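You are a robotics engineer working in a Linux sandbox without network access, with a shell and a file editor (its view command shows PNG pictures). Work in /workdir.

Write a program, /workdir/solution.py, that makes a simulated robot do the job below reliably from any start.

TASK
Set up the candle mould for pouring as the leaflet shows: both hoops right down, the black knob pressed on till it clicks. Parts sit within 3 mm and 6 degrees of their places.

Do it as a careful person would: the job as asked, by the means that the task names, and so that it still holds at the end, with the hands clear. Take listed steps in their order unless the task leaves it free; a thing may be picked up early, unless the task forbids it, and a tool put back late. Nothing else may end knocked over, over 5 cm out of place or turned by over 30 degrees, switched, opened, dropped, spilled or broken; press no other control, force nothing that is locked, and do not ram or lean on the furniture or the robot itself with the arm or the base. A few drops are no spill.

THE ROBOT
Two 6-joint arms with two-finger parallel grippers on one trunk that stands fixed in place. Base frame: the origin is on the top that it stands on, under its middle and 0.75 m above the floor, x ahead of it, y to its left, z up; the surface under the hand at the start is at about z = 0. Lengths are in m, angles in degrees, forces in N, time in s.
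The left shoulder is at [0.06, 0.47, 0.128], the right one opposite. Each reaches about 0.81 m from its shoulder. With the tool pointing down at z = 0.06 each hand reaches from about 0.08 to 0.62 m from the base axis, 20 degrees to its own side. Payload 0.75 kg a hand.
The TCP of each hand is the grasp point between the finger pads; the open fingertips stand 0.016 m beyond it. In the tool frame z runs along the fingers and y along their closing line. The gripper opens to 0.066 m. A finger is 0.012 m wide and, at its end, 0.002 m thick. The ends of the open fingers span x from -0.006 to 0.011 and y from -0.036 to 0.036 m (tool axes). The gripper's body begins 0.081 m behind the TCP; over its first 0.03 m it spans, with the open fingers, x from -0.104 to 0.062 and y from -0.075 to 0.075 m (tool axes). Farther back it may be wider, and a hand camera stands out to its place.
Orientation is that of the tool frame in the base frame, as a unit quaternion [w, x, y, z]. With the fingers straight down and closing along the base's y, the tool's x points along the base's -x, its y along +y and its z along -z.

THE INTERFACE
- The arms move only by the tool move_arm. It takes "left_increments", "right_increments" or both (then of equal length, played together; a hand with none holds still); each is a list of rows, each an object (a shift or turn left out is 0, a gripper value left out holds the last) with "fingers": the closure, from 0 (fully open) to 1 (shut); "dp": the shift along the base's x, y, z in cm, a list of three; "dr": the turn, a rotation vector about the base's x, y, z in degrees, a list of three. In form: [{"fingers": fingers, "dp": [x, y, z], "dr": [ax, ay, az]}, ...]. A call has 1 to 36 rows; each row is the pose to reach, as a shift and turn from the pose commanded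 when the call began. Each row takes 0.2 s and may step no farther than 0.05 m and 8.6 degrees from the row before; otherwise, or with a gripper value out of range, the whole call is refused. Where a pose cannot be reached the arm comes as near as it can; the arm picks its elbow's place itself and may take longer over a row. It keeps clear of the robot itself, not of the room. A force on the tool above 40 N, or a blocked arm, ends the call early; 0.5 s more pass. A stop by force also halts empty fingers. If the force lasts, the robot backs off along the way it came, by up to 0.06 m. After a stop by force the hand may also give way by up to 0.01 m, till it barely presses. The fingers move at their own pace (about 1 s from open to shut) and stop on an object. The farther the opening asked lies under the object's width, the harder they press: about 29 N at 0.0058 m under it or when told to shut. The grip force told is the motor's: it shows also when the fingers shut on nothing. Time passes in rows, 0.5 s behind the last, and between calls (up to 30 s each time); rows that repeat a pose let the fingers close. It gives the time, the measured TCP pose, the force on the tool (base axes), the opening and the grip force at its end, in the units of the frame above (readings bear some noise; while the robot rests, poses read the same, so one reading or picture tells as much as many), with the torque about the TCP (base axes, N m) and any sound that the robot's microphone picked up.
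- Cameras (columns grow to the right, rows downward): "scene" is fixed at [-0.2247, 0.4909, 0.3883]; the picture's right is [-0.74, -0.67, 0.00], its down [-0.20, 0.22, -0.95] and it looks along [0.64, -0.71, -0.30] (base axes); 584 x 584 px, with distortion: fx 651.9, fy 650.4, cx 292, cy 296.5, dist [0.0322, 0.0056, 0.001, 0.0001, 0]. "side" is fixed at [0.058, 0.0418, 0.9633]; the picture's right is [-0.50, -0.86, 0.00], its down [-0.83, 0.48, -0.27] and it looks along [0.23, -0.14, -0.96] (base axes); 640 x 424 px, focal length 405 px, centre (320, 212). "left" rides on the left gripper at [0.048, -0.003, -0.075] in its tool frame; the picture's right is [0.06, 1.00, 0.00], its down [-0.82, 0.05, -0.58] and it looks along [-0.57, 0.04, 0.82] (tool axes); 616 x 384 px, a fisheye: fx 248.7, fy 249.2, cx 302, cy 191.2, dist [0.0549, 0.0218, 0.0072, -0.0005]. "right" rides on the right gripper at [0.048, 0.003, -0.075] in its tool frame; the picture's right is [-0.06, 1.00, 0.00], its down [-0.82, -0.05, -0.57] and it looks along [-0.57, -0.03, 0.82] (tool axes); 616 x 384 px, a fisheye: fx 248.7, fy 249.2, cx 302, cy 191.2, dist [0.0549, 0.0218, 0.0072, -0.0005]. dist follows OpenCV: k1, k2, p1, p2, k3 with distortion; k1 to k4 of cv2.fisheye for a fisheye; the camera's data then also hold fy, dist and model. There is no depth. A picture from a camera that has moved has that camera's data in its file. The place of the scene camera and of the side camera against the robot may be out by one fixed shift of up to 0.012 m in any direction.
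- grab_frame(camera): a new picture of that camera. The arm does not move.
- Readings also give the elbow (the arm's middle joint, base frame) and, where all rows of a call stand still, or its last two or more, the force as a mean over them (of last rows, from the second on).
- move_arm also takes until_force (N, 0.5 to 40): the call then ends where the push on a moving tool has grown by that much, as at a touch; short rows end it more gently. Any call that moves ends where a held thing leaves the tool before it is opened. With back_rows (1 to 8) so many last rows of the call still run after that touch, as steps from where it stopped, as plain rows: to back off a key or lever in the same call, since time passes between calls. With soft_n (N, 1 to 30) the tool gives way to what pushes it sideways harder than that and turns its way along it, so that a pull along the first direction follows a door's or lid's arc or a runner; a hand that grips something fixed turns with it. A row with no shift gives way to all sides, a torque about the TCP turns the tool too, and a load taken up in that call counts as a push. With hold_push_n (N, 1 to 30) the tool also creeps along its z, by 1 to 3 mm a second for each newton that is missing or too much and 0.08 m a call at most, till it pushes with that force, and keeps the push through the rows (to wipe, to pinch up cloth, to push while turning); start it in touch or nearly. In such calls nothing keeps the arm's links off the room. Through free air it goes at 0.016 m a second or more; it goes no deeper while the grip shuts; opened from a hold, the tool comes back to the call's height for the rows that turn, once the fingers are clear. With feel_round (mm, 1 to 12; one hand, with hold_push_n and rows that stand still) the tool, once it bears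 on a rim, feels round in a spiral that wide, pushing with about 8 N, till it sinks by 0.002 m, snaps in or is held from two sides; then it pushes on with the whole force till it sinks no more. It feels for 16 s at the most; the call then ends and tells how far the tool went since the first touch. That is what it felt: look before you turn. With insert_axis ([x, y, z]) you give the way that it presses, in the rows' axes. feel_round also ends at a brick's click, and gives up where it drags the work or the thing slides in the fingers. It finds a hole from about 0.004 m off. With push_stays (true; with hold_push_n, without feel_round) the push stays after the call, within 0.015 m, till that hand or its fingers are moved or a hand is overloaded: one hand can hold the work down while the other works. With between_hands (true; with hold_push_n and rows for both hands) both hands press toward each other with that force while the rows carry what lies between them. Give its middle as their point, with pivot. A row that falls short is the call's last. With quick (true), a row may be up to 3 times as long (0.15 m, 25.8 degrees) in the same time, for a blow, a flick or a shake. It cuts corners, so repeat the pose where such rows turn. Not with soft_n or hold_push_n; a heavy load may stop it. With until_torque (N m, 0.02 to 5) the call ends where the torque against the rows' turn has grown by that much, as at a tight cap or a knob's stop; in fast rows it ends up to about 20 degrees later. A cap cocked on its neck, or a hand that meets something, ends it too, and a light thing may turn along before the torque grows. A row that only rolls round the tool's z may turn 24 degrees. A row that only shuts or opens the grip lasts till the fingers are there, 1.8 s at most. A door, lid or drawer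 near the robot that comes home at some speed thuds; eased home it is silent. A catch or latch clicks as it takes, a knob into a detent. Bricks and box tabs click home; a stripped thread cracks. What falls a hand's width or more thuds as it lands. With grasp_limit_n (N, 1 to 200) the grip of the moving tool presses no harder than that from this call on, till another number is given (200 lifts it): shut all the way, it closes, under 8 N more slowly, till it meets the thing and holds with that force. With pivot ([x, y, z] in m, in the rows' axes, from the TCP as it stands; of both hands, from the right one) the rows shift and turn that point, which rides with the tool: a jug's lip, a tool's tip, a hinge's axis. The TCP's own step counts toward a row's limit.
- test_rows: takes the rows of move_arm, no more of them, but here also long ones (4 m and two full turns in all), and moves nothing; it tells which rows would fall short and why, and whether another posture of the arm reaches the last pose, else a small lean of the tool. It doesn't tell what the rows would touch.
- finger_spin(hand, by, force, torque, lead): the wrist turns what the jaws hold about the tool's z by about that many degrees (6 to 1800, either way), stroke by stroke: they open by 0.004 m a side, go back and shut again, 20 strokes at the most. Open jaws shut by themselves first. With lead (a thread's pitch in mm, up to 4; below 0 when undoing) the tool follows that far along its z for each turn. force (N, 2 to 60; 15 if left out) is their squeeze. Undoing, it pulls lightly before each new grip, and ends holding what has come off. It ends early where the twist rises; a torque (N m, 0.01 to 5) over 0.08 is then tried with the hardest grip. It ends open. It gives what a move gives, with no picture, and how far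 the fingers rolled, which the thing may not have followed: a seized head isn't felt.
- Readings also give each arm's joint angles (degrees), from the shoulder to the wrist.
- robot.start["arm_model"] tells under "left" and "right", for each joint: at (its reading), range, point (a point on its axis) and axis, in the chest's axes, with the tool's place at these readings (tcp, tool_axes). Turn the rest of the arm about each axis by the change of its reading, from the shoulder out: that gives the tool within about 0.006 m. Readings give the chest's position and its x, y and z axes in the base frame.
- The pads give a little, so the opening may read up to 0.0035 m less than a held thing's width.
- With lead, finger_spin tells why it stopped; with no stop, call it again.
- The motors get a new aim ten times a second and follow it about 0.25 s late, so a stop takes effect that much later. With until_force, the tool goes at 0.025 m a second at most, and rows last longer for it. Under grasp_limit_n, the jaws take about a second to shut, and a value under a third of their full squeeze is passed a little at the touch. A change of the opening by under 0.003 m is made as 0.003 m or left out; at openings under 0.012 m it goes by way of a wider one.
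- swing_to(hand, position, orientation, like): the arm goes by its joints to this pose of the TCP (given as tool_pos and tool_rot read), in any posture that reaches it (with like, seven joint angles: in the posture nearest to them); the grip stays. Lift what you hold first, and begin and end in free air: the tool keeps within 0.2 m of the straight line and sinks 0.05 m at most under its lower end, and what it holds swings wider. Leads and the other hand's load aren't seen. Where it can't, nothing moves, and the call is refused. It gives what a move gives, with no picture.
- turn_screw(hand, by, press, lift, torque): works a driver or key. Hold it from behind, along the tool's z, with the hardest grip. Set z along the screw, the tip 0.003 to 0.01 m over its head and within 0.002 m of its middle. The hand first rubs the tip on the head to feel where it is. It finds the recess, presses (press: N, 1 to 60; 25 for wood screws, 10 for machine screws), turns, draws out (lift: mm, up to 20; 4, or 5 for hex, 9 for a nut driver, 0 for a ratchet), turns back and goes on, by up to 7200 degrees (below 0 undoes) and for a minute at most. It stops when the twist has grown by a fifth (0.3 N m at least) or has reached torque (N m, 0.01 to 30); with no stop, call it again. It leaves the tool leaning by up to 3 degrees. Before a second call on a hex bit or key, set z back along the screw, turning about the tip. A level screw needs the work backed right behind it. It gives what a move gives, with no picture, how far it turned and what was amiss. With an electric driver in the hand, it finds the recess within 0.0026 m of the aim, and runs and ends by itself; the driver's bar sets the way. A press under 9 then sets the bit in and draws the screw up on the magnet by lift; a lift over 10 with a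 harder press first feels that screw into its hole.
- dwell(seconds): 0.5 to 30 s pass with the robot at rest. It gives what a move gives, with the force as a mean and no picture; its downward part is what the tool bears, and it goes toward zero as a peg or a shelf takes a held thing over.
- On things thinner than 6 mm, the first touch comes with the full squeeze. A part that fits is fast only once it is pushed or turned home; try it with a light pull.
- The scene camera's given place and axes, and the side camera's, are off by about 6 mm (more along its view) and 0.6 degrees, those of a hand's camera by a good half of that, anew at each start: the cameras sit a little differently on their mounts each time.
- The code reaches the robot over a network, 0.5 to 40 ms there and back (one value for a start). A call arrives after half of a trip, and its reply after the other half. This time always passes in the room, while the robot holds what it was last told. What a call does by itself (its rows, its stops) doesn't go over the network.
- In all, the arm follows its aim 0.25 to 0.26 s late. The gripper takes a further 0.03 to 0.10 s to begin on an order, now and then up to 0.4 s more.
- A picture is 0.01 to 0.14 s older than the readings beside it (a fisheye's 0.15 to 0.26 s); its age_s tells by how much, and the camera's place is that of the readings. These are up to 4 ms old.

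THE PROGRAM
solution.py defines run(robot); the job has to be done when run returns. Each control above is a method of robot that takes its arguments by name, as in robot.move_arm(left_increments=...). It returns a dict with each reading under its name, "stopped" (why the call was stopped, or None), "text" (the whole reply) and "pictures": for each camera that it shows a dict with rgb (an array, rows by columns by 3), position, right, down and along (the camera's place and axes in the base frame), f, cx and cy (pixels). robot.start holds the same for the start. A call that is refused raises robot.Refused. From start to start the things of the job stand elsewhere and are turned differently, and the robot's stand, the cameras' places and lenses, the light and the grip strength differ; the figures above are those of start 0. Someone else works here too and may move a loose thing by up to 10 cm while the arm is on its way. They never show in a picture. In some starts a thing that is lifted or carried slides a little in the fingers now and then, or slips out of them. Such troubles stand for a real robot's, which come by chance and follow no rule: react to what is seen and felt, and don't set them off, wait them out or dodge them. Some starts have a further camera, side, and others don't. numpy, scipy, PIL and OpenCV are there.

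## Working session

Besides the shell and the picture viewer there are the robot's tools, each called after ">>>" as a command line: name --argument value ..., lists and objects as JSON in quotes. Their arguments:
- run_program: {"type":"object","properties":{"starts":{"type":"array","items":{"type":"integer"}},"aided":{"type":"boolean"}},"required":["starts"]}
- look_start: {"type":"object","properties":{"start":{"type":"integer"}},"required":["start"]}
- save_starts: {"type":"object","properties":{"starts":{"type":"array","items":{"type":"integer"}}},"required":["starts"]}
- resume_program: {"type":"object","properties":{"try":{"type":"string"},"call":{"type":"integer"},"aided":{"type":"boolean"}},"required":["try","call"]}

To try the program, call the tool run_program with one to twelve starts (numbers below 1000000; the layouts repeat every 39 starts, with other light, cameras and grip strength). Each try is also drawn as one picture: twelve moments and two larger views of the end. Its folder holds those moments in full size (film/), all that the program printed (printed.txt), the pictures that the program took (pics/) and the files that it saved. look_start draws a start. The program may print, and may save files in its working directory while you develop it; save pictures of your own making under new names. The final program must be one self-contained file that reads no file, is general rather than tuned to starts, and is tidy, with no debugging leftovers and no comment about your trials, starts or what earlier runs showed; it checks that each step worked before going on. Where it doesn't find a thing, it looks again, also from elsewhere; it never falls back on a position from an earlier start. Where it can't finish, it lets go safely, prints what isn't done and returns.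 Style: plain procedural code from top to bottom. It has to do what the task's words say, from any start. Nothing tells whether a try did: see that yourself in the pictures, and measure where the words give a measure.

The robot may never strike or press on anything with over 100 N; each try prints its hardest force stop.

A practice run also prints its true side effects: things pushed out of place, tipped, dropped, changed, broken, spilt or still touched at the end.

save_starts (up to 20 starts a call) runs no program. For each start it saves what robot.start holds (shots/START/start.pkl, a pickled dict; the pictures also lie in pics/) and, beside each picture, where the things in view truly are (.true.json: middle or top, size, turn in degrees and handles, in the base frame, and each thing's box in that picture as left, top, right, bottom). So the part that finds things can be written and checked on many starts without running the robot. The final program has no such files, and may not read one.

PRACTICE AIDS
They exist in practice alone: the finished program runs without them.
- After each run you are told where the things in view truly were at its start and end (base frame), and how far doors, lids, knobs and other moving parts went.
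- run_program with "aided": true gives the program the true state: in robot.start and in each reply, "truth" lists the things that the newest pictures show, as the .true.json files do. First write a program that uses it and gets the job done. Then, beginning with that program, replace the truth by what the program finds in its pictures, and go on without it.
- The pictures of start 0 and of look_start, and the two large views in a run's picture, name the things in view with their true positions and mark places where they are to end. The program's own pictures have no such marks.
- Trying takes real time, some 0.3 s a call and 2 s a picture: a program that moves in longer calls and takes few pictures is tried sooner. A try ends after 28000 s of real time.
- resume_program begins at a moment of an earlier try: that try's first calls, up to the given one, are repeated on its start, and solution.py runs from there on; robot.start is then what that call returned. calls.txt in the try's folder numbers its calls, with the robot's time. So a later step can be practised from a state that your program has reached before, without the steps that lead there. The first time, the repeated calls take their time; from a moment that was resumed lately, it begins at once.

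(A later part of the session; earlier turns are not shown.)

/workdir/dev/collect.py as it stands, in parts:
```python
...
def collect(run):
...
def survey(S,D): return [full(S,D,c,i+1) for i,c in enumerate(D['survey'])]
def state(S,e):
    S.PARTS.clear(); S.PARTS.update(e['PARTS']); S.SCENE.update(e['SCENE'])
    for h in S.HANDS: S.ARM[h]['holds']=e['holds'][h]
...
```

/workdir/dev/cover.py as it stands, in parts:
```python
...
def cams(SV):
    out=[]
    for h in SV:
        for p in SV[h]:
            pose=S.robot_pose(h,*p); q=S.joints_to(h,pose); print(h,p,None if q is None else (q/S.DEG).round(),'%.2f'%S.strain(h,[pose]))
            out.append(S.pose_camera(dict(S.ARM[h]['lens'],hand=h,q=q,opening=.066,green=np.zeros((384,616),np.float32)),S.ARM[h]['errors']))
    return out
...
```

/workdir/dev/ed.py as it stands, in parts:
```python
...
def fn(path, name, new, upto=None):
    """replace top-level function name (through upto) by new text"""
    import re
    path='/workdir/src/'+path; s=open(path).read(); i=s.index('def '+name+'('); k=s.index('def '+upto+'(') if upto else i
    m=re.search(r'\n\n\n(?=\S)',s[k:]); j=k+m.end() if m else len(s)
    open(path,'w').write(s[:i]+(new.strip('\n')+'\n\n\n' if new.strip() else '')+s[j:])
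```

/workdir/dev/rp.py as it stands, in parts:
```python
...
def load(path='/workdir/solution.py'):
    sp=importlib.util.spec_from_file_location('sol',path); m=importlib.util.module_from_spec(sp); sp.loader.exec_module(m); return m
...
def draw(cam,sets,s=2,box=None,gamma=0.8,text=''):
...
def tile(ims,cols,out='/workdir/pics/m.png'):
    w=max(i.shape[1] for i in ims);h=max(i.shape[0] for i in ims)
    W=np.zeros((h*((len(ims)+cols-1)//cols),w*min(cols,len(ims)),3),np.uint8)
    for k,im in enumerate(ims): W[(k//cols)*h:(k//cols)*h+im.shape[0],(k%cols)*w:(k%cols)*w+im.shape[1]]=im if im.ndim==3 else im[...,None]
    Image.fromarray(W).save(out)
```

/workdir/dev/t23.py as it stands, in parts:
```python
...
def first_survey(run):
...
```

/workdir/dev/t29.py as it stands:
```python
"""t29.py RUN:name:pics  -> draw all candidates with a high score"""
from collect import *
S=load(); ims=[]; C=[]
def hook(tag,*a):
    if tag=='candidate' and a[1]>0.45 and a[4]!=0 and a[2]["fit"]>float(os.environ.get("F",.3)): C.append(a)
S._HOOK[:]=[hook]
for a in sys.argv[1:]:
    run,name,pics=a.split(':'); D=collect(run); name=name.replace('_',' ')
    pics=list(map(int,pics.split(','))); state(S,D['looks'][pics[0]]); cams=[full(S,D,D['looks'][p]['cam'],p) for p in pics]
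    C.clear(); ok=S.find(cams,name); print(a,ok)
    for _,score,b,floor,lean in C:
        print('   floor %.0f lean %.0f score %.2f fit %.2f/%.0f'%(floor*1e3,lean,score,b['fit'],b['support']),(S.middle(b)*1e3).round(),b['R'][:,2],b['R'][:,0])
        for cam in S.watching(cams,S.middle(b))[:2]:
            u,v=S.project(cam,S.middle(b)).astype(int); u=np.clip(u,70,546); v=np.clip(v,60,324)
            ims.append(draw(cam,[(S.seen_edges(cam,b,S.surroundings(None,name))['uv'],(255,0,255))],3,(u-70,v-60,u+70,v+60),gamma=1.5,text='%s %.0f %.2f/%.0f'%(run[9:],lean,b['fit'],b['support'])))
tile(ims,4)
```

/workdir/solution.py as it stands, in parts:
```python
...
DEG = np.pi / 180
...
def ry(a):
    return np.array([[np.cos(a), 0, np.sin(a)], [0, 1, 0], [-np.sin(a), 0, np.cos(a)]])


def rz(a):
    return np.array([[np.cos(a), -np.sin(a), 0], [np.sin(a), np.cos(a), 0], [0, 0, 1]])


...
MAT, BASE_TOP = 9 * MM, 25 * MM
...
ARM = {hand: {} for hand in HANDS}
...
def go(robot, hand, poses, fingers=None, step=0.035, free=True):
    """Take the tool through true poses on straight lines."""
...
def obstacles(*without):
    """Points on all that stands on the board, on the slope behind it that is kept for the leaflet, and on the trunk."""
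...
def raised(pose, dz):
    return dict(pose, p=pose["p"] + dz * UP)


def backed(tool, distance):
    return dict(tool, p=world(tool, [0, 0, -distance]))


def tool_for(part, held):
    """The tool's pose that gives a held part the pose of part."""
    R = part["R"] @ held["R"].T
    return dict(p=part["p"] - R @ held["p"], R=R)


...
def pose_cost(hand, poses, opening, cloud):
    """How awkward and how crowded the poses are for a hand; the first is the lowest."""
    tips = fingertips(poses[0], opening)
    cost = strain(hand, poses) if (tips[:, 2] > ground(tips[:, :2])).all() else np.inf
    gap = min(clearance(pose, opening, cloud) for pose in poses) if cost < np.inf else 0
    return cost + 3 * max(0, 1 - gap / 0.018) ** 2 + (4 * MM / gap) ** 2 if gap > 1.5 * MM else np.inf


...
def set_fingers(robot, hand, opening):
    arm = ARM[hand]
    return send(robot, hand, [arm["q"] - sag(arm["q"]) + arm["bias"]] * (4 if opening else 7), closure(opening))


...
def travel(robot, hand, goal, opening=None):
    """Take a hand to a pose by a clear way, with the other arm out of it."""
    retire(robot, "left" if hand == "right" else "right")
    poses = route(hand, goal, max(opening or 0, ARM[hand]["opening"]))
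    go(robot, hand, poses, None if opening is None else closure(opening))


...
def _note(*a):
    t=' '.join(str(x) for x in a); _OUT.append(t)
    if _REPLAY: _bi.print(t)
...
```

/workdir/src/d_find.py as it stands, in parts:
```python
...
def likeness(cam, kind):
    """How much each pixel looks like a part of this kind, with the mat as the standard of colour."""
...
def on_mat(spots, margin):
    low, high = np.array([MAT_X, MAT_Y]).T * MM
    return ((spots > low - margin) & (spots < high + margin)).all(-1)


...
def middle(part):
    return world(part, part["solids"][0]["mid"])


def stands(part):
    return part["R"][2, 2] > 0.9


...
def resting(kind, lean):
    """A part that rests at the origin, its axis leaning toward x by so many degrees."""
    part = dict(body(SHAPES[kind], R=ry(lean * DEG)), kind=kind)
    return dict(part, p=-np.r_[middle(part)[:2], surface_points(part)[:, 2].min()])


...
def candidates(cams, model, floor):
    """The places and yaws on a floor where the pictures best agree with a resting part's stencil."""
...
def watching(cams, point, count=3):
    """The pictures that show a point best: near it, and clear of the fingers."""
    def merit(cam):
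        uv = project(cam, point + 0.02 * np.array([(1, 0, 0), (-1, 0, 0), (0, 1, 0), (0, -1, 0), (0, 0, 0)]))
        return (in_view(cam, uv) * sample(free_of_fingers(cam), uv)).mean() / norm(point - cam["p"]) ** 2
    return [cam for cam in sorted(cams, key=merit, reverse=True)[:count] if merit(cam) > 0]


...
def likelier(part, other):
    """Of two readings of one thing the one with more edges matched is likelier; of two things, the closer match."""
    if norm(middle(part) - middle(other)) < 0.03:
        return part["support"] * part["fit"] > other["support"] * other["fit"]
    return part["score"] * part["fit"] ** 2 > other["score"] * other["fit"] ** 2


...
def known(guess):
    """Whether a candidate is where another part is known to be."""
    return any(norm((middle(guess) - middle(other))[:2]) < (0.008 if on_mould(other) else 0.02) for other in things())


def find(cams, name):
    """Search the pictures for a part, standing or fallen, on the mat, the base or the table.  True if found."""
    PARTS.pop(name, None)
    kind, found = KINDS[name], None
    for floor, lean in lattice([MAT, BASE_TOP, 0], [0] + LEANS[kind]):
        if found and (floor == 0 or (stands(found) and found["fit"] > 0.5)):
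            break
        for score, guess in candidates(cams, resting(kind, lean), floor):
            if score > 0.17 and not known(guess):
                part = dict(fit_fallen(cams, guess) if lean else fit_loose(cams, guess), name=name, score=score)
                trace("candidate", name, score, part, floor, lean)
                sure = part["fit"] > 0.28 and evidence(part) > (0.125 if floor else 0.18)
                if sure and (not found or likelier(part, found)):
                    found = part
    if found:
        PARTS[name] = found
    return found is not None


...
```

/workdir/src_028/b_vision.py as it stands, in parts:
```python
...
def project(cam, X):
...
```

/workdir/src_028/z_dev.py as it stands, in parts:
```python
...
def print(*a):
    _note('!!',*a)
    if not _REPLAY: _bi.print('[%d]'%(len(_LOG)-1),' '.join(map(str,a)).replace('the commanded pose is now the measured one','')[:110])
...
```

```bash
cd /workdir/dev; cat t25.py | head -30; cat > t35.py <<'E'
"""false lying-half candidates: scores in survey pictures, where no half lies"""
from collect import *
S=load()
for run in sys.argv[1:]:
    D=collect(run); cams=survey(S,D); e=D['looks'][min(D['looks'])]; state(S,e); out=[]
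    for sub in (cams,cams[:2],cams[6:8]):
        best=(0,)
        for floor in (S.MAT,S.BASE_TOP,0):
            for lean in (90,-90):
                for sc,g in S.candidates(sub,S.resting('half',lean),floor)[::2]:
                    if not S.known(g) and sc>best[0]: best=(sc,floor,lean,S.middle(g))
        out.append('%.2f f%.0f %s'%(best[0],best[1]*1e3,(best[3][:2]*1e3).round()))
    print(run,out,flush=True)
E
export OMP_NUM_THREADS=1; R=($(cd ../runs; ls -d 022*/cams.pkl 025*/cams.pkl | cut -d/ -f1)); python3 t35.py ${R[@]:0:11} > /tmp/a.txt 2>&1 & python3 t35.py ${R[@]:11} > /tmp/b.txt 2>&1; wait; cat /tmp/a.txt /tmp/b.txt
```

```text
from t23 import *
def job(run):
    S,cams=first_survey(run)
    with contextlib.redirect_stdout(io.StringIO()):
        for name in reversed(S.KINDS): S.find(cams,name)
    return run[4:]+' '+' '.join('%s%s:%.2f'%(p['kind'],'' if S.stands(p) else '*',S.evidence(p))+(str((S.middle(p)*1e3).round()) if p['kind']=='half' else '') for p in S.PARTS.values())+(' MISSING' if len(S.PARTS)<8 else '')
if __name__=='__main__':
    runs=sorted(os.path.basename(d) for a in sys.argv[1:] for d in glob.glob('/workdir/runs/'+a+'*'))
    with Pool(2) as p: print('\n'.join(p.map(job,runs,1)))
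022_start105 ['0.51 f0 [216. 178.]', '0.43 f0 [216.  -0.]', '0.50 f0 [213. 177.]']
022_start106 ['0.52 f0 [217. 160.]', '0.47 f0 [  70. -429.]', '0.51 f0 [214. 159.]']
022_start107 ['0.45 f0 [ 219. -180.]', '0.41 f0 [217. -18.]', '0.41 f9 [198. 160.]']
022_start108 ['0.53 f0 [217. 162.]', '0.50 f0 [  69. -432.]', '0.50 f0 [217. 159.]']
022_start81 ['0.49 f0 [219. 162.]', '0.41 f0 [ 219. -182.]', '0.50 f0 [217. 160.]']
022_start85 ['0.48 f0 [216. 162.]', '0.42 f0 [216. -18.]', '0.49 f0 [214. 159.]']
022_start87 ['0.51 f0 [-299.  132.]', '0.47 f0 [ 108. -429.]', '0.50 f0 [217. 159.]']
022_start88 ['0.53 f0 [217. 163.]', '0.42 f0 [217. 160.]', '0.51 f0 [214. 159.]']
022_start89 ['0.51 f0 [216. 162.]', '0.42 f0 [217. -18.]', '0.51 f0 [214. 159.]']
022_start90 ['0.50 f0 [216. 180.]', '0.44 f0 [216.  -2.]', '0.49 f0 [213. 177.]']
022_start91 ['0.51 f0 [217. 160.]', '0.44 f0 [  76. -441.]', '0.49 f0 [216. 160.]']
022_start97 ['0.52 f0 [217. 162.]', '0.44 f0 [  72. -446.]', '0.52 f0 [216. 159.]']
025_start128 ['0.52 f0 [217. 160.]', '0.42 f0 [219. 160.]', '0.51 f0 [216. 159.]']
025_start131 ['0.52 f0 [217. 162.]', '0.42 f0 [219. -18.]', '0.51 f0 [214. 160.]']
025_start139 ['0.51 f0 [217. 162.]', '0.48 f0 [  76. -426.]', '0.51 f0 [216. 162.]']
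025_start141 ['0.45 f0 [ 219. -182.]', '0.47 f0 [  75. -443.]', '0.42 f0 [216.  37.]']
025_start142 ['0.49 f0 [219. 162.]', '0.49 f0 [ 105. -429.]', '0.50 f0 [217. 160.]']
025_start143 ['0.50 f0 [216. 127.]', '0.43 f0 [214. 127.]', '0.49 f0 [216. 124.]']
025_start149 ['0.54 f0 [217. 163.]', '0.42 f0 [216. -20.]', '0.51 f0 [216. 159.]']
025_start150 ['0.51 f0 [217. 162.]', '0.46 f9 [169. -90.]', '0.51 f0 [216. 160.]']
025_start152 ['0.52 f0 [217. 160.]', '0.42 f0 [217. -18.]', '0.52 f0 [216. 160.]']
025_start153 ['0.52 f0 [217. 192.]', '0.43 f0 [ 217. -141.]', '0.50 f0 [216. 189.]']
025_start154 ['0.53 f0 [217. 162.]', '0.42 f0 [217. -18.]', '0.52 f0 [216. 160.]']
```

```bash
cd /workdir; python3 - <<'E'
import sys; sys.path.insert(0,'dev')
from ed import *
sub('d_find.py','''        if found and (floor == 0 or (stands(found) and found["fit"] > 0.5)):
            break''','''        if found and on_mat(middle(found)[:2], 0) and (floor == 0 or (stands(found) and found["fit"] > 0.5)):
            break''')
sub('d_find.py','''                sure = part["fit"] > 0.28 and evidence(part) > (0.125 if floor else 0.18)
                if sure and (not found or likelier(part, found)):''','''                if sure(part, floor) and (not found or likelier(part, found)):''')
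fn('d_find.py','evidence','''
def sure(part, floor):
    """Whether a find is sure: by its colour, by how well its edges match, and by how many of them show.

    A lying half may mirror what is beside it, so that its edges hardly show; but nothing else has its colour and size.
    """
    plenty = dict(pin=200, half=200, bar=100, knob=40).get(part["kind"], 150)
    evidence = part["score"] * part["fit"] * min(1, part["support"] / plenty)
    plain = part["kind"] == "half" and not stands(part) and part["score"] > 0.6
    return part["fit"] > 0.2 if plain else part["fit"] > 0.28 and evidence > (0.125 if floor else 0.18)
''')
E
cat > dev/hook_topple.py <<'E'

# dev: topple each half once onto its cut side, at a random free spot
_seat=seat_part; _DROPPED=set()
def seat_part(robot,hand,name,yaw):
    if name in WHICH and name not in _DROPPED:
        _DROPPED.add(name); held=ARM[hand]['holds']; cloud=obstacles(); tree=cKDTree(cloud[:,:2])
        rng=np.random.default_rng(int(ARM['left']['lens']['focal'][0]*1000)+len(name))
        for _ in range(3000):
            spot=np.array([rng.uniform(-0.13,0.13),rng.uniform(-0.3,0.25)]); a=rng.uniform(0,6.28)
            part=dict(p=np.r_[spot,MAT+0.003],R=rz(a)@ry(-25*DEG)); tool=tool_for(part,held)
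            line=spot+np.outer(np.linspace(-0.01,0.12,8),-rz(a)[:2,0])
            if tree.query(line)[0].min()>0.035 and pose_cost(hand,[tool,backed(tool,0.05)],0.066,cloud)<2: break
        travel(robot,hand,raised(tool,0.02)); go(robot,hand,[tool],step=0.01)
        set_fingers(robot,hand,0.066); _note('  DROP',name,(spot*1e3).round(),'falls toward',(-rz(a)[:2,0]).round(2))
        raise RuntimeError('dropped by the harness')
    return _seat(robot,hand,name,yaw)
_install=install
def install(robot,name):
    return name in UPTO and _install(robot,name)
E
./build.sh; cat dev/hook_topple.py >> solution.py; echo 'WHICH=("first half","second half"); UPTO=("pin","first half","second half")' >> solution.py; cd dev; python3 t29.py 030_start163:first_half:19,20,21 030_start189:first_half:19,20,21; cat plan39.py | head -30
```

```text
030_start163:first_half:19,20,21 True
030_start189:first_half:19,20,21 True
   floor 9 lean 90 score 0.66 fit 0.50/230 [-173.  159.   30.] [-0.76 -0.62 -0.17] [ 0.14  0.1  -0.98]
   floor 0 lean 90 score 0.86 fit 0.51/241 [-172.  158.   28.] [-0.77 -0.63 -0.14] [ 0.28 -0.13 -0.95]
   floor 0 lean 90 score 0.86 fit 0.43/205 [-171.  158.   27.] [0.77 0.63 0.1 ] [ 0.31 -0.22 -0.92]
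   floor 0 lean -90 score 0.85 fit 0.40/113 [-172.  162.    7.] [-0.76 -0.64 -0.09] [-0.26  0.18  0.95]
from rp import *
import json,time
from multiprocessing import Pool
S=load(); S._HOOK[:]=[]
from t10 import truth,NAME
def setup(n):
    st=pickle.load(open(f'/workdir/shots/{n}/start.pkl','rb'))
    class R: start=st
    S.wake(R); T=truth(n); b=[np.array(t['centre']) for t in T if t['name']=='mould base'][0]*[1,1,0]
    for h in S.HANDS: S.ARM[h]['errors'][6:9]=S.SHOULDER[h]-b
    hs=[t for t in T if t['name']=='mould half']
    for name,kind in S.KINDS.items():
        t=hs.pop() if kind=='half' and hs else next((t for t in T if t['name']==NAME[kind] and kind!='half'),None)
        if t is None: print(n,'no',name); continue
        if kind=='pin' and t['p'][2]<0.07:
            ax=np.array({14:(-.995,.02,-.1),22:(.92,.02,.39),32:(.04,-.995,-.1)}[n]); R=S.rz(np.arctan2(ax[1],ax[0]))@S.ry(np.arccos(ax[2]))
            S.PARTS[name]=dict(S.body(S.SHAPES[kind],t['p']-R[:,2]*.078,R),kind=kind,name=name); continue
        S.PARTS[name]=dict(S.standing(kind,t['p'][:2],np.radians(t['yaw'])),name=name)
    for h in S.HANDS: move(h,S.robot_pose(h,*S.PARK[h]))
def move(h,pose): S.ARM[h]['q']=S.joints_to(h,pose)
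S.go=lambda robot,h,poses,**k: move(h,poses[-1])
def trav(h,goal,op):
    o='left' if h=='right' else 'right'; home=S.robot_pose(o,*S.PARK[o])
    if S.norm(S.tool_of(o)['p']-home['p'])>.03: S.route(o,home,.066); move(o,home)
    r=S.route(h,goal,op); move(h,goal); return max(p['p'][2] for p in r)
def one(n):
    setup(n); out=f'{n:2}'; t0=time.time()
    for name,kind in S.KINDS.items():
        out+=' |'
        if name in S.PARTS:
```

>>> run_program --starts '[198,199,200,201,202,203,204,205]'

```text
start 198: the program ran to its end; ended at 443 s after 172 calls; force stops 0; side effects: none; picture: runs/031_start198/film.png
truly, at the start (base frame, m): wick pin middle [0.435, -0.157, 0.087], turned 83.0 degrees; mould half middle [0.179, -0.029, 0.059], turned -88.0 degrees; mould half middle [0.178, 0.077, 0.059], turned 162.0 degrees; large hoop middle [0.175, -0.257, 0.017], turned 175.0 degrees; small hoop middle [0.232, -0.402, 0.017], turned 128.0 degrees; pouring collar middle [0.475, -0.074, 0.023], turned -166.0 degrees; centring bar middle [0.373, -0.43, 0.016], turned 30.0 degrees; wick knob middle [0.353, 0.123, 0.02], turned -122.0 degrees; tea towel middle [0.371, 0.5, 0.003], its own corners [[0.486, 0.667, 0.001], [0.481, 0.665, 0.003], [0.482, 0.659, 0.004], [0.482, 0.654, 0.006]], 26% lying open; mould base middle [0.315, -0.115, 0.022], turned -90.0 degrees; mould kit board middle [0.335, -0.115, 0.011], turned -90.0 degrees
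truly, at the end (base frame, m): wick pin middle [0.315, -0.115, 0.093], turned 100.0 degrees; mould half middle [0.314, -0.127, 0.075], turned -90.0 degrees; mould half middle [0.316, -0.103, 0.075], turned 90.0 degrees; large hoop middle [0.175, -0.257, 0.017], turned 175.0 degrees; small hoop middle [0.232, -0.402, 0.017], turned 128.0 degrees; pouring collar middle [0.475, -0.074, 0.023], turned -166.0 degrees; centring bar middle [0.373, -0.43, 0.016], turned 30.0 degrees; wick knob middle [0.353, 0.123, 0.02], turned -122.0 degrees; tea towel middle [0.371, 0.5, 0.003], its own corners [[0.486, 0.667, 0.001], [0.481, 0.665, 0.003], [0.482, 0.659, 0.004], [0.482, 0.654, 0.006]], 26% lying open
[61] first half: dropped by the harness
[115] second half: dropped by the harness
[126] second half: it isn't where it was
[172] Not done: large hoop, small hoop, collar, bar, knob

start 199: the program ran to its end; ended at 776 s after 254 calls; force stops 0; side effects: none; picture: runs/031_start199/film.png
truly, at the start (base frame, m): wick pin middle [0.419, -0.256, 0.087], turned 161.0 degrees; mould half middle [0.246, 0.01, 0.059], turned 124.0 degrees; mould half middle [0.246, 0.159, 0.059], turned -64.0 degrees; large hoop middle [0.277, -0.217, 0.017], turned 93.0 degrees; small hoop middle [0.353, -0.376, 0.017], turned 144.0 degrees; pouring collar middle [0.503, -0.304, 0.023], turned 73.0 degrees; centring bar middle [0.459, -0.421, 0.016], turned -122.0 degrees; wick knob middle [0.396, 0.186, 0.02], turned 12.0 degrees; tea towel middle [0.422, 0.5, 0.003], its own corners [[0.536, 0.667, 0.001], [0.531, 0.665, 0.003], [0.532, 0.658, 0.004], [0.532, 0.654, 0.006]], 26% lying open; mould base middle [0.365, -0.115, 0.022], turned -90.0 degrees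; mould kit board middle [0.385, -0.115, 0.011], turned -90.0 degrees
truly, at the end (base frame, m): wick pin middle [0.365, -0.115, 0.093], turned 176.0 degrees; mould half middle [0.364, -0.127, 0.075], turned -90.0 degrees; mould half middle [0.42, -0.221, 0.02], turned 12.0 degrees; large hoop middle [0.277, -0.217, 0.017], turned 94.0 degrees; small hoop middle [0.353, -0.376, 0.017], turned 144.0 degrees; pouring collar middle [0.266, -0.115, 0.023], turned -107.0 degrees; centring bar middle [0.459, -0.421, 0.016], turned -122.0 degrees; wick knob middle [0.396, 0.186, 0.02], turned 12.0 degrees; tea towel middle [0.422, 0.5, 0.003], its own corners [[0.536, 0.667, 0.001], [0.531, 0.665, 0.003], [0.532, 0.658, 0.004], [0.532, 0.654, 0.006]], 26% lying open
[61] first half: dropped by the harness
[73] first half: it isn't where it was
[84] first half: it isn't where it was
[92] first half: it isn't where it was
[98] first half: neither hand can get at it
[102] first half: neither hand can get at it
[110] first half: it isn't where it was
[176] second half: dropped by the harness
[183] second half: neither hand can get at it
[187] second half: neither hand can get at it
[197] second half: it isn't where it was
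[204] second half: neither hand can get at it
[208] second half: neither hand can get at it
[212] second half: neither hand can get at it
[222] second half: it isn't where it was
[246] second half: it isn't where it was
[253] second half: neither hand can get at it
[254] Not done: second half, large hoop, small hoop, collar, bar, knob

start 200: the program ran to its end; ended at 567 s after 266 calls; force stops 0; side effects: none; picture: runs/031_start200/film.png
truly, at the start (base frame, m): wick pin middle [0.488, -0.029, 0.087], turned -169.0 degrees; mould half middle [0.277, 0.102, 0.059], turned 164.0 degrees; mould half middle [0.33, 0.063, 0.059], turned 96.0 degrees; large hoop middle [0.315, -0.245, 0.017], turned -90.0 degrees; small hoop middle [0.23, -0.316, 0.017], turned 3.0 degrees; pouring collar middle [0.513, -0.196, 0.023], turned -60.0 degrees; centring bar middle [0.493, -0.37, 0.016], turned 52.0 degrees; wick knob middle [0.385, 0.119, 0.02], turned 63.0 degrees; tea towel middle [0.422, 0.5, 0.003], its own corners [[0.536, 0.667, 0.001], [0.531, 0.665, 0.003], [0.532, 0.658, 0.004], [0.532, 0.654, 0.006]], 26% lying open; mould base middle [0.365, -0.115, 0.022], turned -90.0 degrees; mould kit board middle [0.385, -0.115, 0.011], turned -90.0 degrees; lantern kit board middle [0.575, -0.115, 0.662], turned -90.0 degrees
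truly, at the end (base frame, m): wick pin middle [0.365, -0.115, 0.093], turned -176.0 degrees; mould half middle [0.268, -0.414, 0.02], turned 10.0 degrees; mould half middle [0.364, -0.127, 0.075], turned -90.0 degrees; large hoop middle [0.315, -0.245, 0.017], turned -90.0 degrees; small hoop middle [0.23, -0.316, 0.017], turned 3.0 degrees; pouring collar middle [0.513, -0.196, 0.023], turned -60.0 degrees; centring bar middle [0.493, -0.37, 0.016], turned 52.0 degrees; wick knob middle [0.385, 0.119, 0.02], turned 63.0 degrees; tea towel middle [0.422, 0.5, 0.003], its own corners [[0.536, 0.667, 0.001], [0.531, 0.665, 0.003], [0.532, 0.658, 0.004], [0.532, 0.654, 0.006]], 26% lying open
[91] first half: dropped by the harness
[163] second half: dropped by the harness
[174] second half: the right arm was stopped: a row fell short
[179] second half: the right arm was stopped: a row fell short
[184] second half: the right arm was stopped: a row fell short
[189] second half: the right arm was stopped: a row fell short
[194] second half: the right arm was stopped: a row fell short
[199] second half: the right arm was stopped: a row fell short
[204] second half: the right arm was stopped: a row fell short
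[209] second half: the right arm was stopped: a row fell short
[214] second half: the right arm was stopped: a row fell short
[219] second half: the right arm was stopped: a row fell short
[224] second half: the right arm was stopped: a row fell short
[229] second half: the right arm was stopped: a row fell short
[234] second half: the right arm was stopped: a row fell short
[239] second half: the right arm was stopped: a row fell short
[244] second half: the right arm was stopped: a row fell short
[249] second half: the right arm was stopped: a row fell short
[254] second half: the right arm was stopped: a row fell short
[259] second half: the right arm was stopped: a row fell short
[264] second half: the right arm was stopped: a row fell short
[266] Not done: second half, large hoop, small hoop, collar, bar, knob

start 201: the program ran to its end; ended at 418 s after 135 calls; force stops 0; side effects: none; picture: runs/031_start201/film.png
truly, at the start (base frame, m): wick pin middle [0.521, 0.016, 0.087], turned 25.0 degrees; mould half middle [0.318, 0.17, 0.059], turned 142.0 degrees; mould half middle [0.233, 0.002, 0.059], turned -101.0 degrees; large hoop middle [0.237, -0.302, 0.017], turned 91.0 degrees; small hoop middle [0.314, -0.362, 0.017], turned 179.0 degrees; pouring collar middle [0.51, -0.229, 0.023], turned -155.0 degrees; centring bar middle [0.408, -0.423, 0.016], turned 145.0 degrees; wick knob middle [0.413, 0.146, 0.02], turned -54.0 degrees; tea towel middle [0.421, 0.5, 0.003], its own corners [[0.536, 0.667, 0.001], [0.531, 0.665, 0.003], [0.532, 0.659, 0.004], [0.532, 0.654, 0.006]], 26% lying open
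truly, at the end (base frame, m): wick pin middle [0.365, -0.114, 0.093], turned 40.0 degrees; mould half middle [0.318, 0.17, 0.059], turned 142.0 degrees; mould half middle [0.382, -0.268, 0.02], turned -161.0 degrees; large hoop middle [0.237, -0.302, 0.017], turned 91.0 degrees; small hoop middle [0.314, -0.362, 0.017], turned 179.0 degrees; pouring collar middle [0.51, -0.229, 0.023], turned -155.0 degrees; centring bar middle [0.408, -0.423, 0.016], turned 145.0 degrees; wick knob middle [0.413, 0.146, 0.02], turned -54.0 degrees; tea towel middle [0.421, 0.5, 0.003], its own corners [[0.536, 0.667, 0.001], [0.531, 0.665, 0.003], [0.532, 0.659, 0.004], [0.532, 0.654, 0.006]], 26% lying open
[62] first half: dropped by the harness
[69] first half: neither hand can get at it
[73] first half: neither hand can get at it
[83] first half: it isn't where it was
[90] first half: neither hand can get at it
[96] first half: the right hand finds no clear way
[96] first half: neither hand can get at it
[100] first half: neither hand can get at it
[104] first half: neither hand can get at it
[113] first half: it isn't where it was
[125] first half: it isn't where it was
[134] first half: the right hand finds no clear way
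[134] first half: neither hand can get at it
[135] Not done: first half, second half, large hoop, small hoop, collar, bar, knob

start 202: the program ran to its end; ended at 915 s after 280 calls; force stops 0; side effects: none; picture: runs/031_start202/film.png
truly, at the start (base frame, m): wick pin middle [0.487, 0.064, 0.087], turned 135.0 degrees; mould half middle [0.257, -0.131, 0.059], turned 175.0 degrees; mould half middle [0.224, 0.03, 0.059], turned 82.0 degrees; large hoop middle [0.303, -0.223, 0.017], turned 61.0 degrees; small hoop middle [0.243, -0.35, 0.017], turned -18.0 degrees; pouring collar middle [0.468, -0.222, 0.023], turned 100.0 degrees; centring bar middle [0.47, -0.398, 0.016], turned 124.0 degrees; wick knob middle [0.485, 0.149, 0.02], turned -12.0 degrees; tea towel middle [0.422, 0.5, 0.003], its own corners [[0.536, 0.667, 0.001], [0.531, 0.665, 0.003], [0.532, 0.658, 0.004], [0.532, 0.654, 0.006]], 26% lying open; mould base middle [0.365, -0.115, 0.022], turned -90.0 degrees; mould kit board middle [0.385, -0.115, 0.011], turned -90.0 degrees
truly, at the end (base frame, m): wick pin middle [0.365, -0.115, 0.093], turned 20.0 degrees; mould half middle [0.281, -0.417, 0.02], turned 16.0 degrees; mould half middle [0.365, -0.127, 0.075], turned -89.0 degrees; large hoop middle [0.303, -0.223, 0.017], turned 61.0 degrees; small hoop middle [0.243, -0.35, 0.017], turned -18.0 degrees; pouring collar middle [0.468, -0.222, 0.023], turned 100.0 degrees; centring bar middle [0.47, -0.398, 0.016], turned 124.0 degrees; wick knob middle [0.485, 0.149, 0.02], turned -12.0 degrees; tea towel middle [0.422, 0.5, 0.003], its own corners [[0.536, 0.667, 0.001], [0.531, 0.665, 0.003], [0.532, 0.658, 0.004], [0.532, 0.654, 0.006]], 26%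 lying open
[63] first half: dropped by the harness
[119] second half: dropped by the harness
[130] second half: the right arm was stopped: a row fell short
[135] second half: the right arm was stopped: a row fell short
[142] second half: the right arm was stopped: a row fell short
[150] second half: the right arm was stopped: a row fell short
[157] second half: the right arm was stopped: a row fell short
[164] second half: the right arm was stopped: a row fell short
[171] second half: the right arm was stopped: a row fell short
[179] second half: the right arm was stopped: a row fell short
[186] second half: the right arm was stopped: a row fell short
[193] second half: the right arm was stopped: a row fell short
[201] second half: the right arm was stopped: a row fell short
[209] second half: the right arm was stopped: a row fell short
[216] second half: the right arm was stopped: a row fell short
[223] second half: the right arm was stopped: a row fell short
[231] second half: the right arm was stopped: a row fell short
[238] second half: the right arm was stopped: a row fell short
[246] second half: the right arm was stopped: a row fell short
[254] second half: the right arm was stopped: a row fell short
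[262] second half: the right arm was stopped: a row fell short
[269] second half: the right arm was stopped: a row fell short
[278] second half: it isn't where it was
[280] Not done: second half, large hoop, small hoop, collar, bar, knob

start 203: the program ran to its end; ended at 531 s after 183 calls; force stops 0; side effects: none; picture: runs/031_start203/film.png
truly, at the start (base frame, m): wick pin middle [0.498, 0.078, 0.087], turned 35.0 degrees; mould half middle [0.268, -0.091, 0.059], turned -31.0 degrees; mould half middle [0.343, 0.145, 0.059], turned -169.0 degrees; large hoop middle [0.239, -0.226, 0.017], turned -177.0 degrees; small hoop middle [0.223, -0.322, 0.017], turned -83.0 degrees; pouring collar middle [0.508, -0.055, 0.023], turned -27.0 degrees; centring bar middle [0.507, -0.375, 0.016], turned -115.0 degrees; wick knob middle [0.416, 0.209, 0.02], turned 41.0 degrees; mould base middle [0.365, -0.115, 0.022], turned -90.0 degrees; mould kit board middle [0.385, -0.115, 0.011], turned -90.0 degrees; mould leaflet middle [0.67, -0.115, 0.133], turned -90.0 degrees
truly, at the end (base frame, m): wick pin middle [0.365, -0.114, 0.093], turned 138.0 degrees; mould half middle [0.384, -0.274, 0.02], turned -161.0 degrees; mould half middle [0.343, 0.145, 0.059], turned -169.0 degrees; large hoop middle [0.239, -0.226, 0.017], turned -177.0 degrees; small hoop middle [0.223, -0.322, 0.017], turned -83.0 degrees; pouring collar middle [0.508, -0.055, 0.023], turned -27.0 degrees; centring bar middle [0.507, -0.375, 0.016], turned -115.0 degrees; wick knob middle [0.416, 0.209, 0.02], turned 41.0 degrees; tea towel middle [0.422, 0.5, 0.003], its own corners [[0.536, 0.667, 0.001], [0.531, 0.665, 0.003], [0.532, 0.658, 0.004],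 [0.532, 0.654, 0.006]], 26% lying open
[63] first half: dropped by the harness
[75] first half: it isn't where it was
[86] first half: it isn't where it was
[97] first half: it isn't where it was
[108] first half: it isn't where it was
[119] first half: it isn't where it was
[130] first half: it isn't where it was
[141] first half: it isn't where it was
[152] first half: it isn't where it was
[163] first half: it isn't where it was
[171] first half: it isn't where it was
[182] first half: it isn't where it was
[183] Not done: first half, second half, large hoop, small hoop, collar, bar, knob

start 204: the program ran to its end; ended at 558 s after 170 calls; force stops 0; side effects: none; picture: runs/031_start204/film.png
truly, at the start (base frame, m): wick pin middle [0.474, -0.029, 0.087], turned 27.0 degrees; mould half middle [0.17, -0.085, 0.059], turned -40.0 degrees; mould half middle [0.21, 0.151, 0.059], turned -57.0 degrees; large hoop middle [0.186, -0.308, 0.017], turned 107.0 degrees; small hoop middle [0.298, -0.421, 0.017], turned -40.0 degrees; pouring collar middle [0.442, -0.266, 0.023], turned -56.0 degrees; centring bar middle [0.365, -0.34, 0.023], turned -90.0 degrees; wick knob middle [0.357, 0.128, 0.02], turned 83.0 degrees; mould base middle [0.315, -0.115, 0.022], turned -90.0 degrees; mould kit board middle [0.335, -0.115, 0.011], turned -90.0 degrees; mould leaflet middle [0.62, -0.115, 0.133], turned -90.0 degrees
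truly, at the end (base frame, m): wick pin middle [0.315, -0.115, 0.093], turned 42.0 degrees; mould half middle [0.17, -0.085, 0.059], turned -40.0 degrees; mould half middle [0.21, 0.151, 0.059], turned -57.0 degrees; large hoop middle [0.186, -0.308, 0.017], turned 107.0 degrees; small hoop middle [0.298, -0.421, 0.017], turned -40.0 degrees; pouring collar middle [0.442, -0.266, 0.023], turned -56.0 degrees; centring bar middle [0.365, -0.34, 0.023], turned -90.0 degrees; wick knob middle [0.357, 0.128, 0.02], turned 83.0 degrees; tea towel middle [0.371, 0.5, 0.003], its own corners [[0.486, 0.667, 0.001], [0.481, 0.665, 0.003], [0.482, 0.659, 0.004], [0.482, 0.654, 0.006]], 26% lying open; mould base middle [0.315, -0.115, 0.022], turned -90.0 degrees
[97] first half: it isn't on the board; it may have fallen onto the mould
[101] first half: it isn't on the mould
[133] first half: it isn't on the board; it may have fallen onto the mould
[137] first half: it isn't on the mould
[169] first half: it is nowhere to be seen
[170] Not done: first half, second half, large hoop, small hoop, collar, bar, knob

start 205: the program ran to its end; ended at 425 s after 140 calls; force stops 0; side effects: none; picture: runs/031_start205/film.png
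truly, at the start (base frame, m): wick pin middle [0.36, 0.107, 0.087], turned 40.0 degrees; mould half middle [0.267, 0.096, 0.059], turned 179.0 degrees; mould half middle [0.26, -0.17, 0.059], turned -138.0 degrees; large hoop middle [0.247, -0.251, 0.017], turned -62.0 degrees; small hoop middle [0.319, -0.396, 0.017], turned -42.0 degrees; pouring collar middle [0.504, -0.294, 0.023], turned -173.0 degrees; centring bar middle [0.487, -0.407, 0.016], turned -19.0 degrees; wick knob middle [0.429, 0.167, 0.02], turned 12.0 degrees; tea towel middle [0.421, 0.5, 0.003], its own corners [[0.536, 0.667, 0.001], [0.531, 0.665, 0.003], [0.532, 0.659, 0.004], [0.532, 0.654, 0.006]], 26% lying open; mould base middle [0.365, -0.115, 0.022], turned -90.0 degrees; mould kit board middle [0.385, -0.115, 0.011], turned -90.0 degrees
truly, at the end (base frame, m): wick pin middle [0.365, -0.115, 0.093], turned 27.0 degrees; mould half middle [0.267, 0.096, 0.059], turned 179.0 degrees; mould half middle [0.44, -0.243, 0.02], turned -160.0 degrees; large hoop middle [0.247, -0.251, 0.017], turned -62.0 degrees; small hoop middle [0.319, -0.396, 0.017], turned -42.0 degrees; pouring collar middle [0.504, -0.294, 0.023], turned -173.0 degrees; centring bar middle [0.487, -0.407, 0.016], turned -19.0 degrees; wick knob middle [0.429, 0.167, 0.02], turned 12.0 degrees; tea towel middle [0.421, 0.5, 0.003], its own corners [[0.536, 0.667, 0.001], [0.531, 0.665, 0.003], [0.532, 0.659, 0.004], [0.532, 0.654, 0.006]], 26% lying open
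[55] first half: dropped by the harness
[62] first half: neither hand can get at it
[72] first half: the fingers missed it
[78] first half: neither hand can get at it
[82] first half: neither hand can get at it
[86] first half: neither hand can get at it
[98] first half: the fingers missed it
[113] first half: the right arm was stopped: stopped in row 6 (right hand): the held thing left the tool; 
[120] first half: neither hand can get at it
[124] first half: neither hand can get at it
[133] first half: it isn't where it was
[139] first half: neither hand can get at it
[140] Not done: first half, second half, large hoop, small hoop, collar, bar, knob
```

```bash
cd /workdir/dev; cat t23.py; head -30 ../runs/031_start204/notes.txt | cut -c1-200; cat > t36.py <<'E'
from t23 import *
S,cams=first_survey(sys.argv[1]); C=[]
S._HOOK[:]=[lambda tag,*a: C.append(a) if tag=='candidate' else None]
for name in reversed(S.KINDS):
    C.clear(); ok=S.find(cams,name)
    if 'half' in name:
        print(name,ok)
        for _,score,b,floor,lean in C:
            if b['fit']>.2: print('   floor %.0f lean %.0f score %.2f fit %.2f/%.0f'%(floor*1e3,lean,score,b['fit'],b['support']),(S.middle(b)*1e3).round(),b['R'][:,0])
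pt=np.array(list(map(float,sys.argv[2].split(','))))*1e-3; ims=[]
for cam in S.watching(cams,pt,6):
    u,v=S.project(cam,pt).astype(int); u=np.clip(u,70,546); v=np.clip(v,60,324)
    ims.append(draw(cam,[],2.2,(u-70,v-60,u+70,v+60)))
for cam in S.watching(cams,pt,6):
    u,v=S.project(cam,pt).astype(int); u=np.clip(u,70,546); v=np.clip(v,60,324)
    ims.append(draw(dict(img=np.dstack([255*S.likeness(cam,'half')]*3)),[],2.2,(u-70,v-60,u+70,v+60)))
tile(ims,6)
E
python3 t36.py 031_start204 -145,30,70
```

```text
"""All candidates (true and false) in the first survey of runs"""
from collect import *
from multiprocessing import Pool
import glob
def first_survey(run):
    S=load('/tmp/sol_dev.py'); F=Fake(run)
    with contextlib.redirect_stdout(io.StringIO()):
        # replay the pictures only
        S._LOG.clear(); S.wake(F); cams={'right':[],'left':[]}
        for n,k,r in F.L[1:26]:
            if n=='grab_frame':
                class R: grab_frame=staticmethod(lambda camera: r)
                cams[k['camera']].append(S.photograph(R,k['camera']))
            else: S.heed(r)
        base=max((S.spot_base(c) for c in cams['right']),key=lambda s:s[1])[0]
        assert S.learn_arm('right',cams['right'],base) and S.learn_arm('left',cams['left'],(S.SHOULDER['right']-S.ARM['right']['errors'][6:9])[:2])
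    return S,cams['right']+cams['left']
def job(run):
    out=f'/workdir/runs/{run}/cands.pkl'
    if os.path.exists(out): return
    S,cams=first_survey(run)
    with contextlib.redirect_stdout(io.StringIO()):
        for name in reversed(S.KINDS): S.find(cams,name)
        P=dict(S.PARTS); res=[]
        for name in S.KINDS:
            if name=='second half': continue
            kind=S.KINDS[name]; S.PARTS.clear(); S.PARTS.update({n:p for n,p in P.items() if p['kind']!=kind})
            for floor,lean in S.lattice([S.MAT,0],[0]+S.LEANS[kind]):
                for score,guess in S.candidates(cams,S.resting(kind,lean),floor):
                    if score>0.17 and all(S.norm((S.middle(guess)-S.middle(o))[:2])>0.02 for o in S.things()):
                        part=S.fit_fallen(cams,guess) if lean else S.fit_loose(cams,guess)
                        res.append(dict(kind=kind,floor=floor,lean=lean,score=score,fit=part['fit'],support=part['support'],mid=S.middle(part)))
    pickle.dump((res,{n:S.middle(p) for n,p in P.items()}),open(out,'wb'))
if __name__=='__main__':
    runs=sorted(os.path.basename(d) for a in sys.argv[1:] for d in glob.glob('/workdir/runs/'+a+'*'))
    with Pool(2) as p: p.map(job,runs,1)
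  register pic11 0.72/596 (-3.7 -1.0 1.2)
== pin (call 48, pic 22)
  take pin 0.73 right tilt 20 open 34 pinch (0.0 0.0 87.9) (159.2 85.6 9.0)
  fit pic23 pin 0.61/152 (159.5 86.0 9.5) moved (0.4 0.4 0.4) (-0.1 0.1 0.0)
  fit pic24 pin 0.60/266 (159.2 85.4 10.2) moved (-0.3 -0.6 0.7) (-0.3 0.2 0.0)
  settle 1 (0.7 -0.1 0.6)
  shut 5.1
== pin (call 55, pic 24)
  held pic25 pin 0.65/256 at (2.8 2.8 47.1) change (-2.6 -0.4 0.3) (0.2 -0.3 -0.1)
  settle 7 (-0.3 1.3 -0.1)
  foot dip (-0.6 -2.2 20.6) [2.1, 1.8, -1.4]
  foot 12.5 (1.1 1.9 16.4) [-0.5, -1.1, 2.5]
== pin (call 69, pic 25)
  judge pic27 pin 0.56/271 (0.2 -0.2 15.4) moved (0.1 -0.1 0.4) (-0.2 0.3 0.0)
== first half (call 73, pic 27)
!! first half: it isn't on the board; it may have fallen onto the mould
== first half (call 97, pic 38)
  judge pic40 first half 0.11/41 (-0.8 -0.0 33.5) moved (-0.9 0.1 8.5) (-6.5 -5.5 -33.3)
!! first half: it isn't on the mould
== first half (call 101, pic 40)
!! first half: it isn't on the board; it may have fallen onto the mould
== first half (call 133, pic 54)
  judge pic56 first half 0.12/41 (0.4 0.4 23.2) moved (0.3 0.5 -1.8) (-1.2 0.1 1.7)
!! first half: it isn't on the mould
== first half (call 137, pic 56)
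!! first half: it is nowhere to be seen
!! Not done: first half, second half, large hoop, small hoop, collar, bar, knob
cpu 184 s, calls 170, pictures 70
second half True
   floor 9 lean 0 score 0.64 fit 0.55/250 [-111.  276.   59.] [ 0.55 -0.83  0.  ]
first half False
   floor 0 lean 0 score 0.47 fit 0.22/65 [ 44. 507.  49.] [-0.83  0.55 -0.07]
   floor 0 lean 0 score 0.43 fit 0.25/43 [-50. 472.  49.] [ 0.61 -0.79  0.01]
   floor 0 lean -90 score 0.45 fit 0.21/28 [-294.  129.    0.] [0.04 0.04 1.  ]
   floor 0 lean -90 score 0.45 fit 0.21/26 [-294.  129.   -0.] [0.05 0.06 1.  ]
   floor 0 lean -90 score 0.39 fit 0.37/76 [-12. 467.  -2.] [-0.08  0.23  0.97]
   floor 0 lean -90 score 0.39 fit 0.37/75 [-18. 462.  -0.] [0.   0.35 0.94]
```

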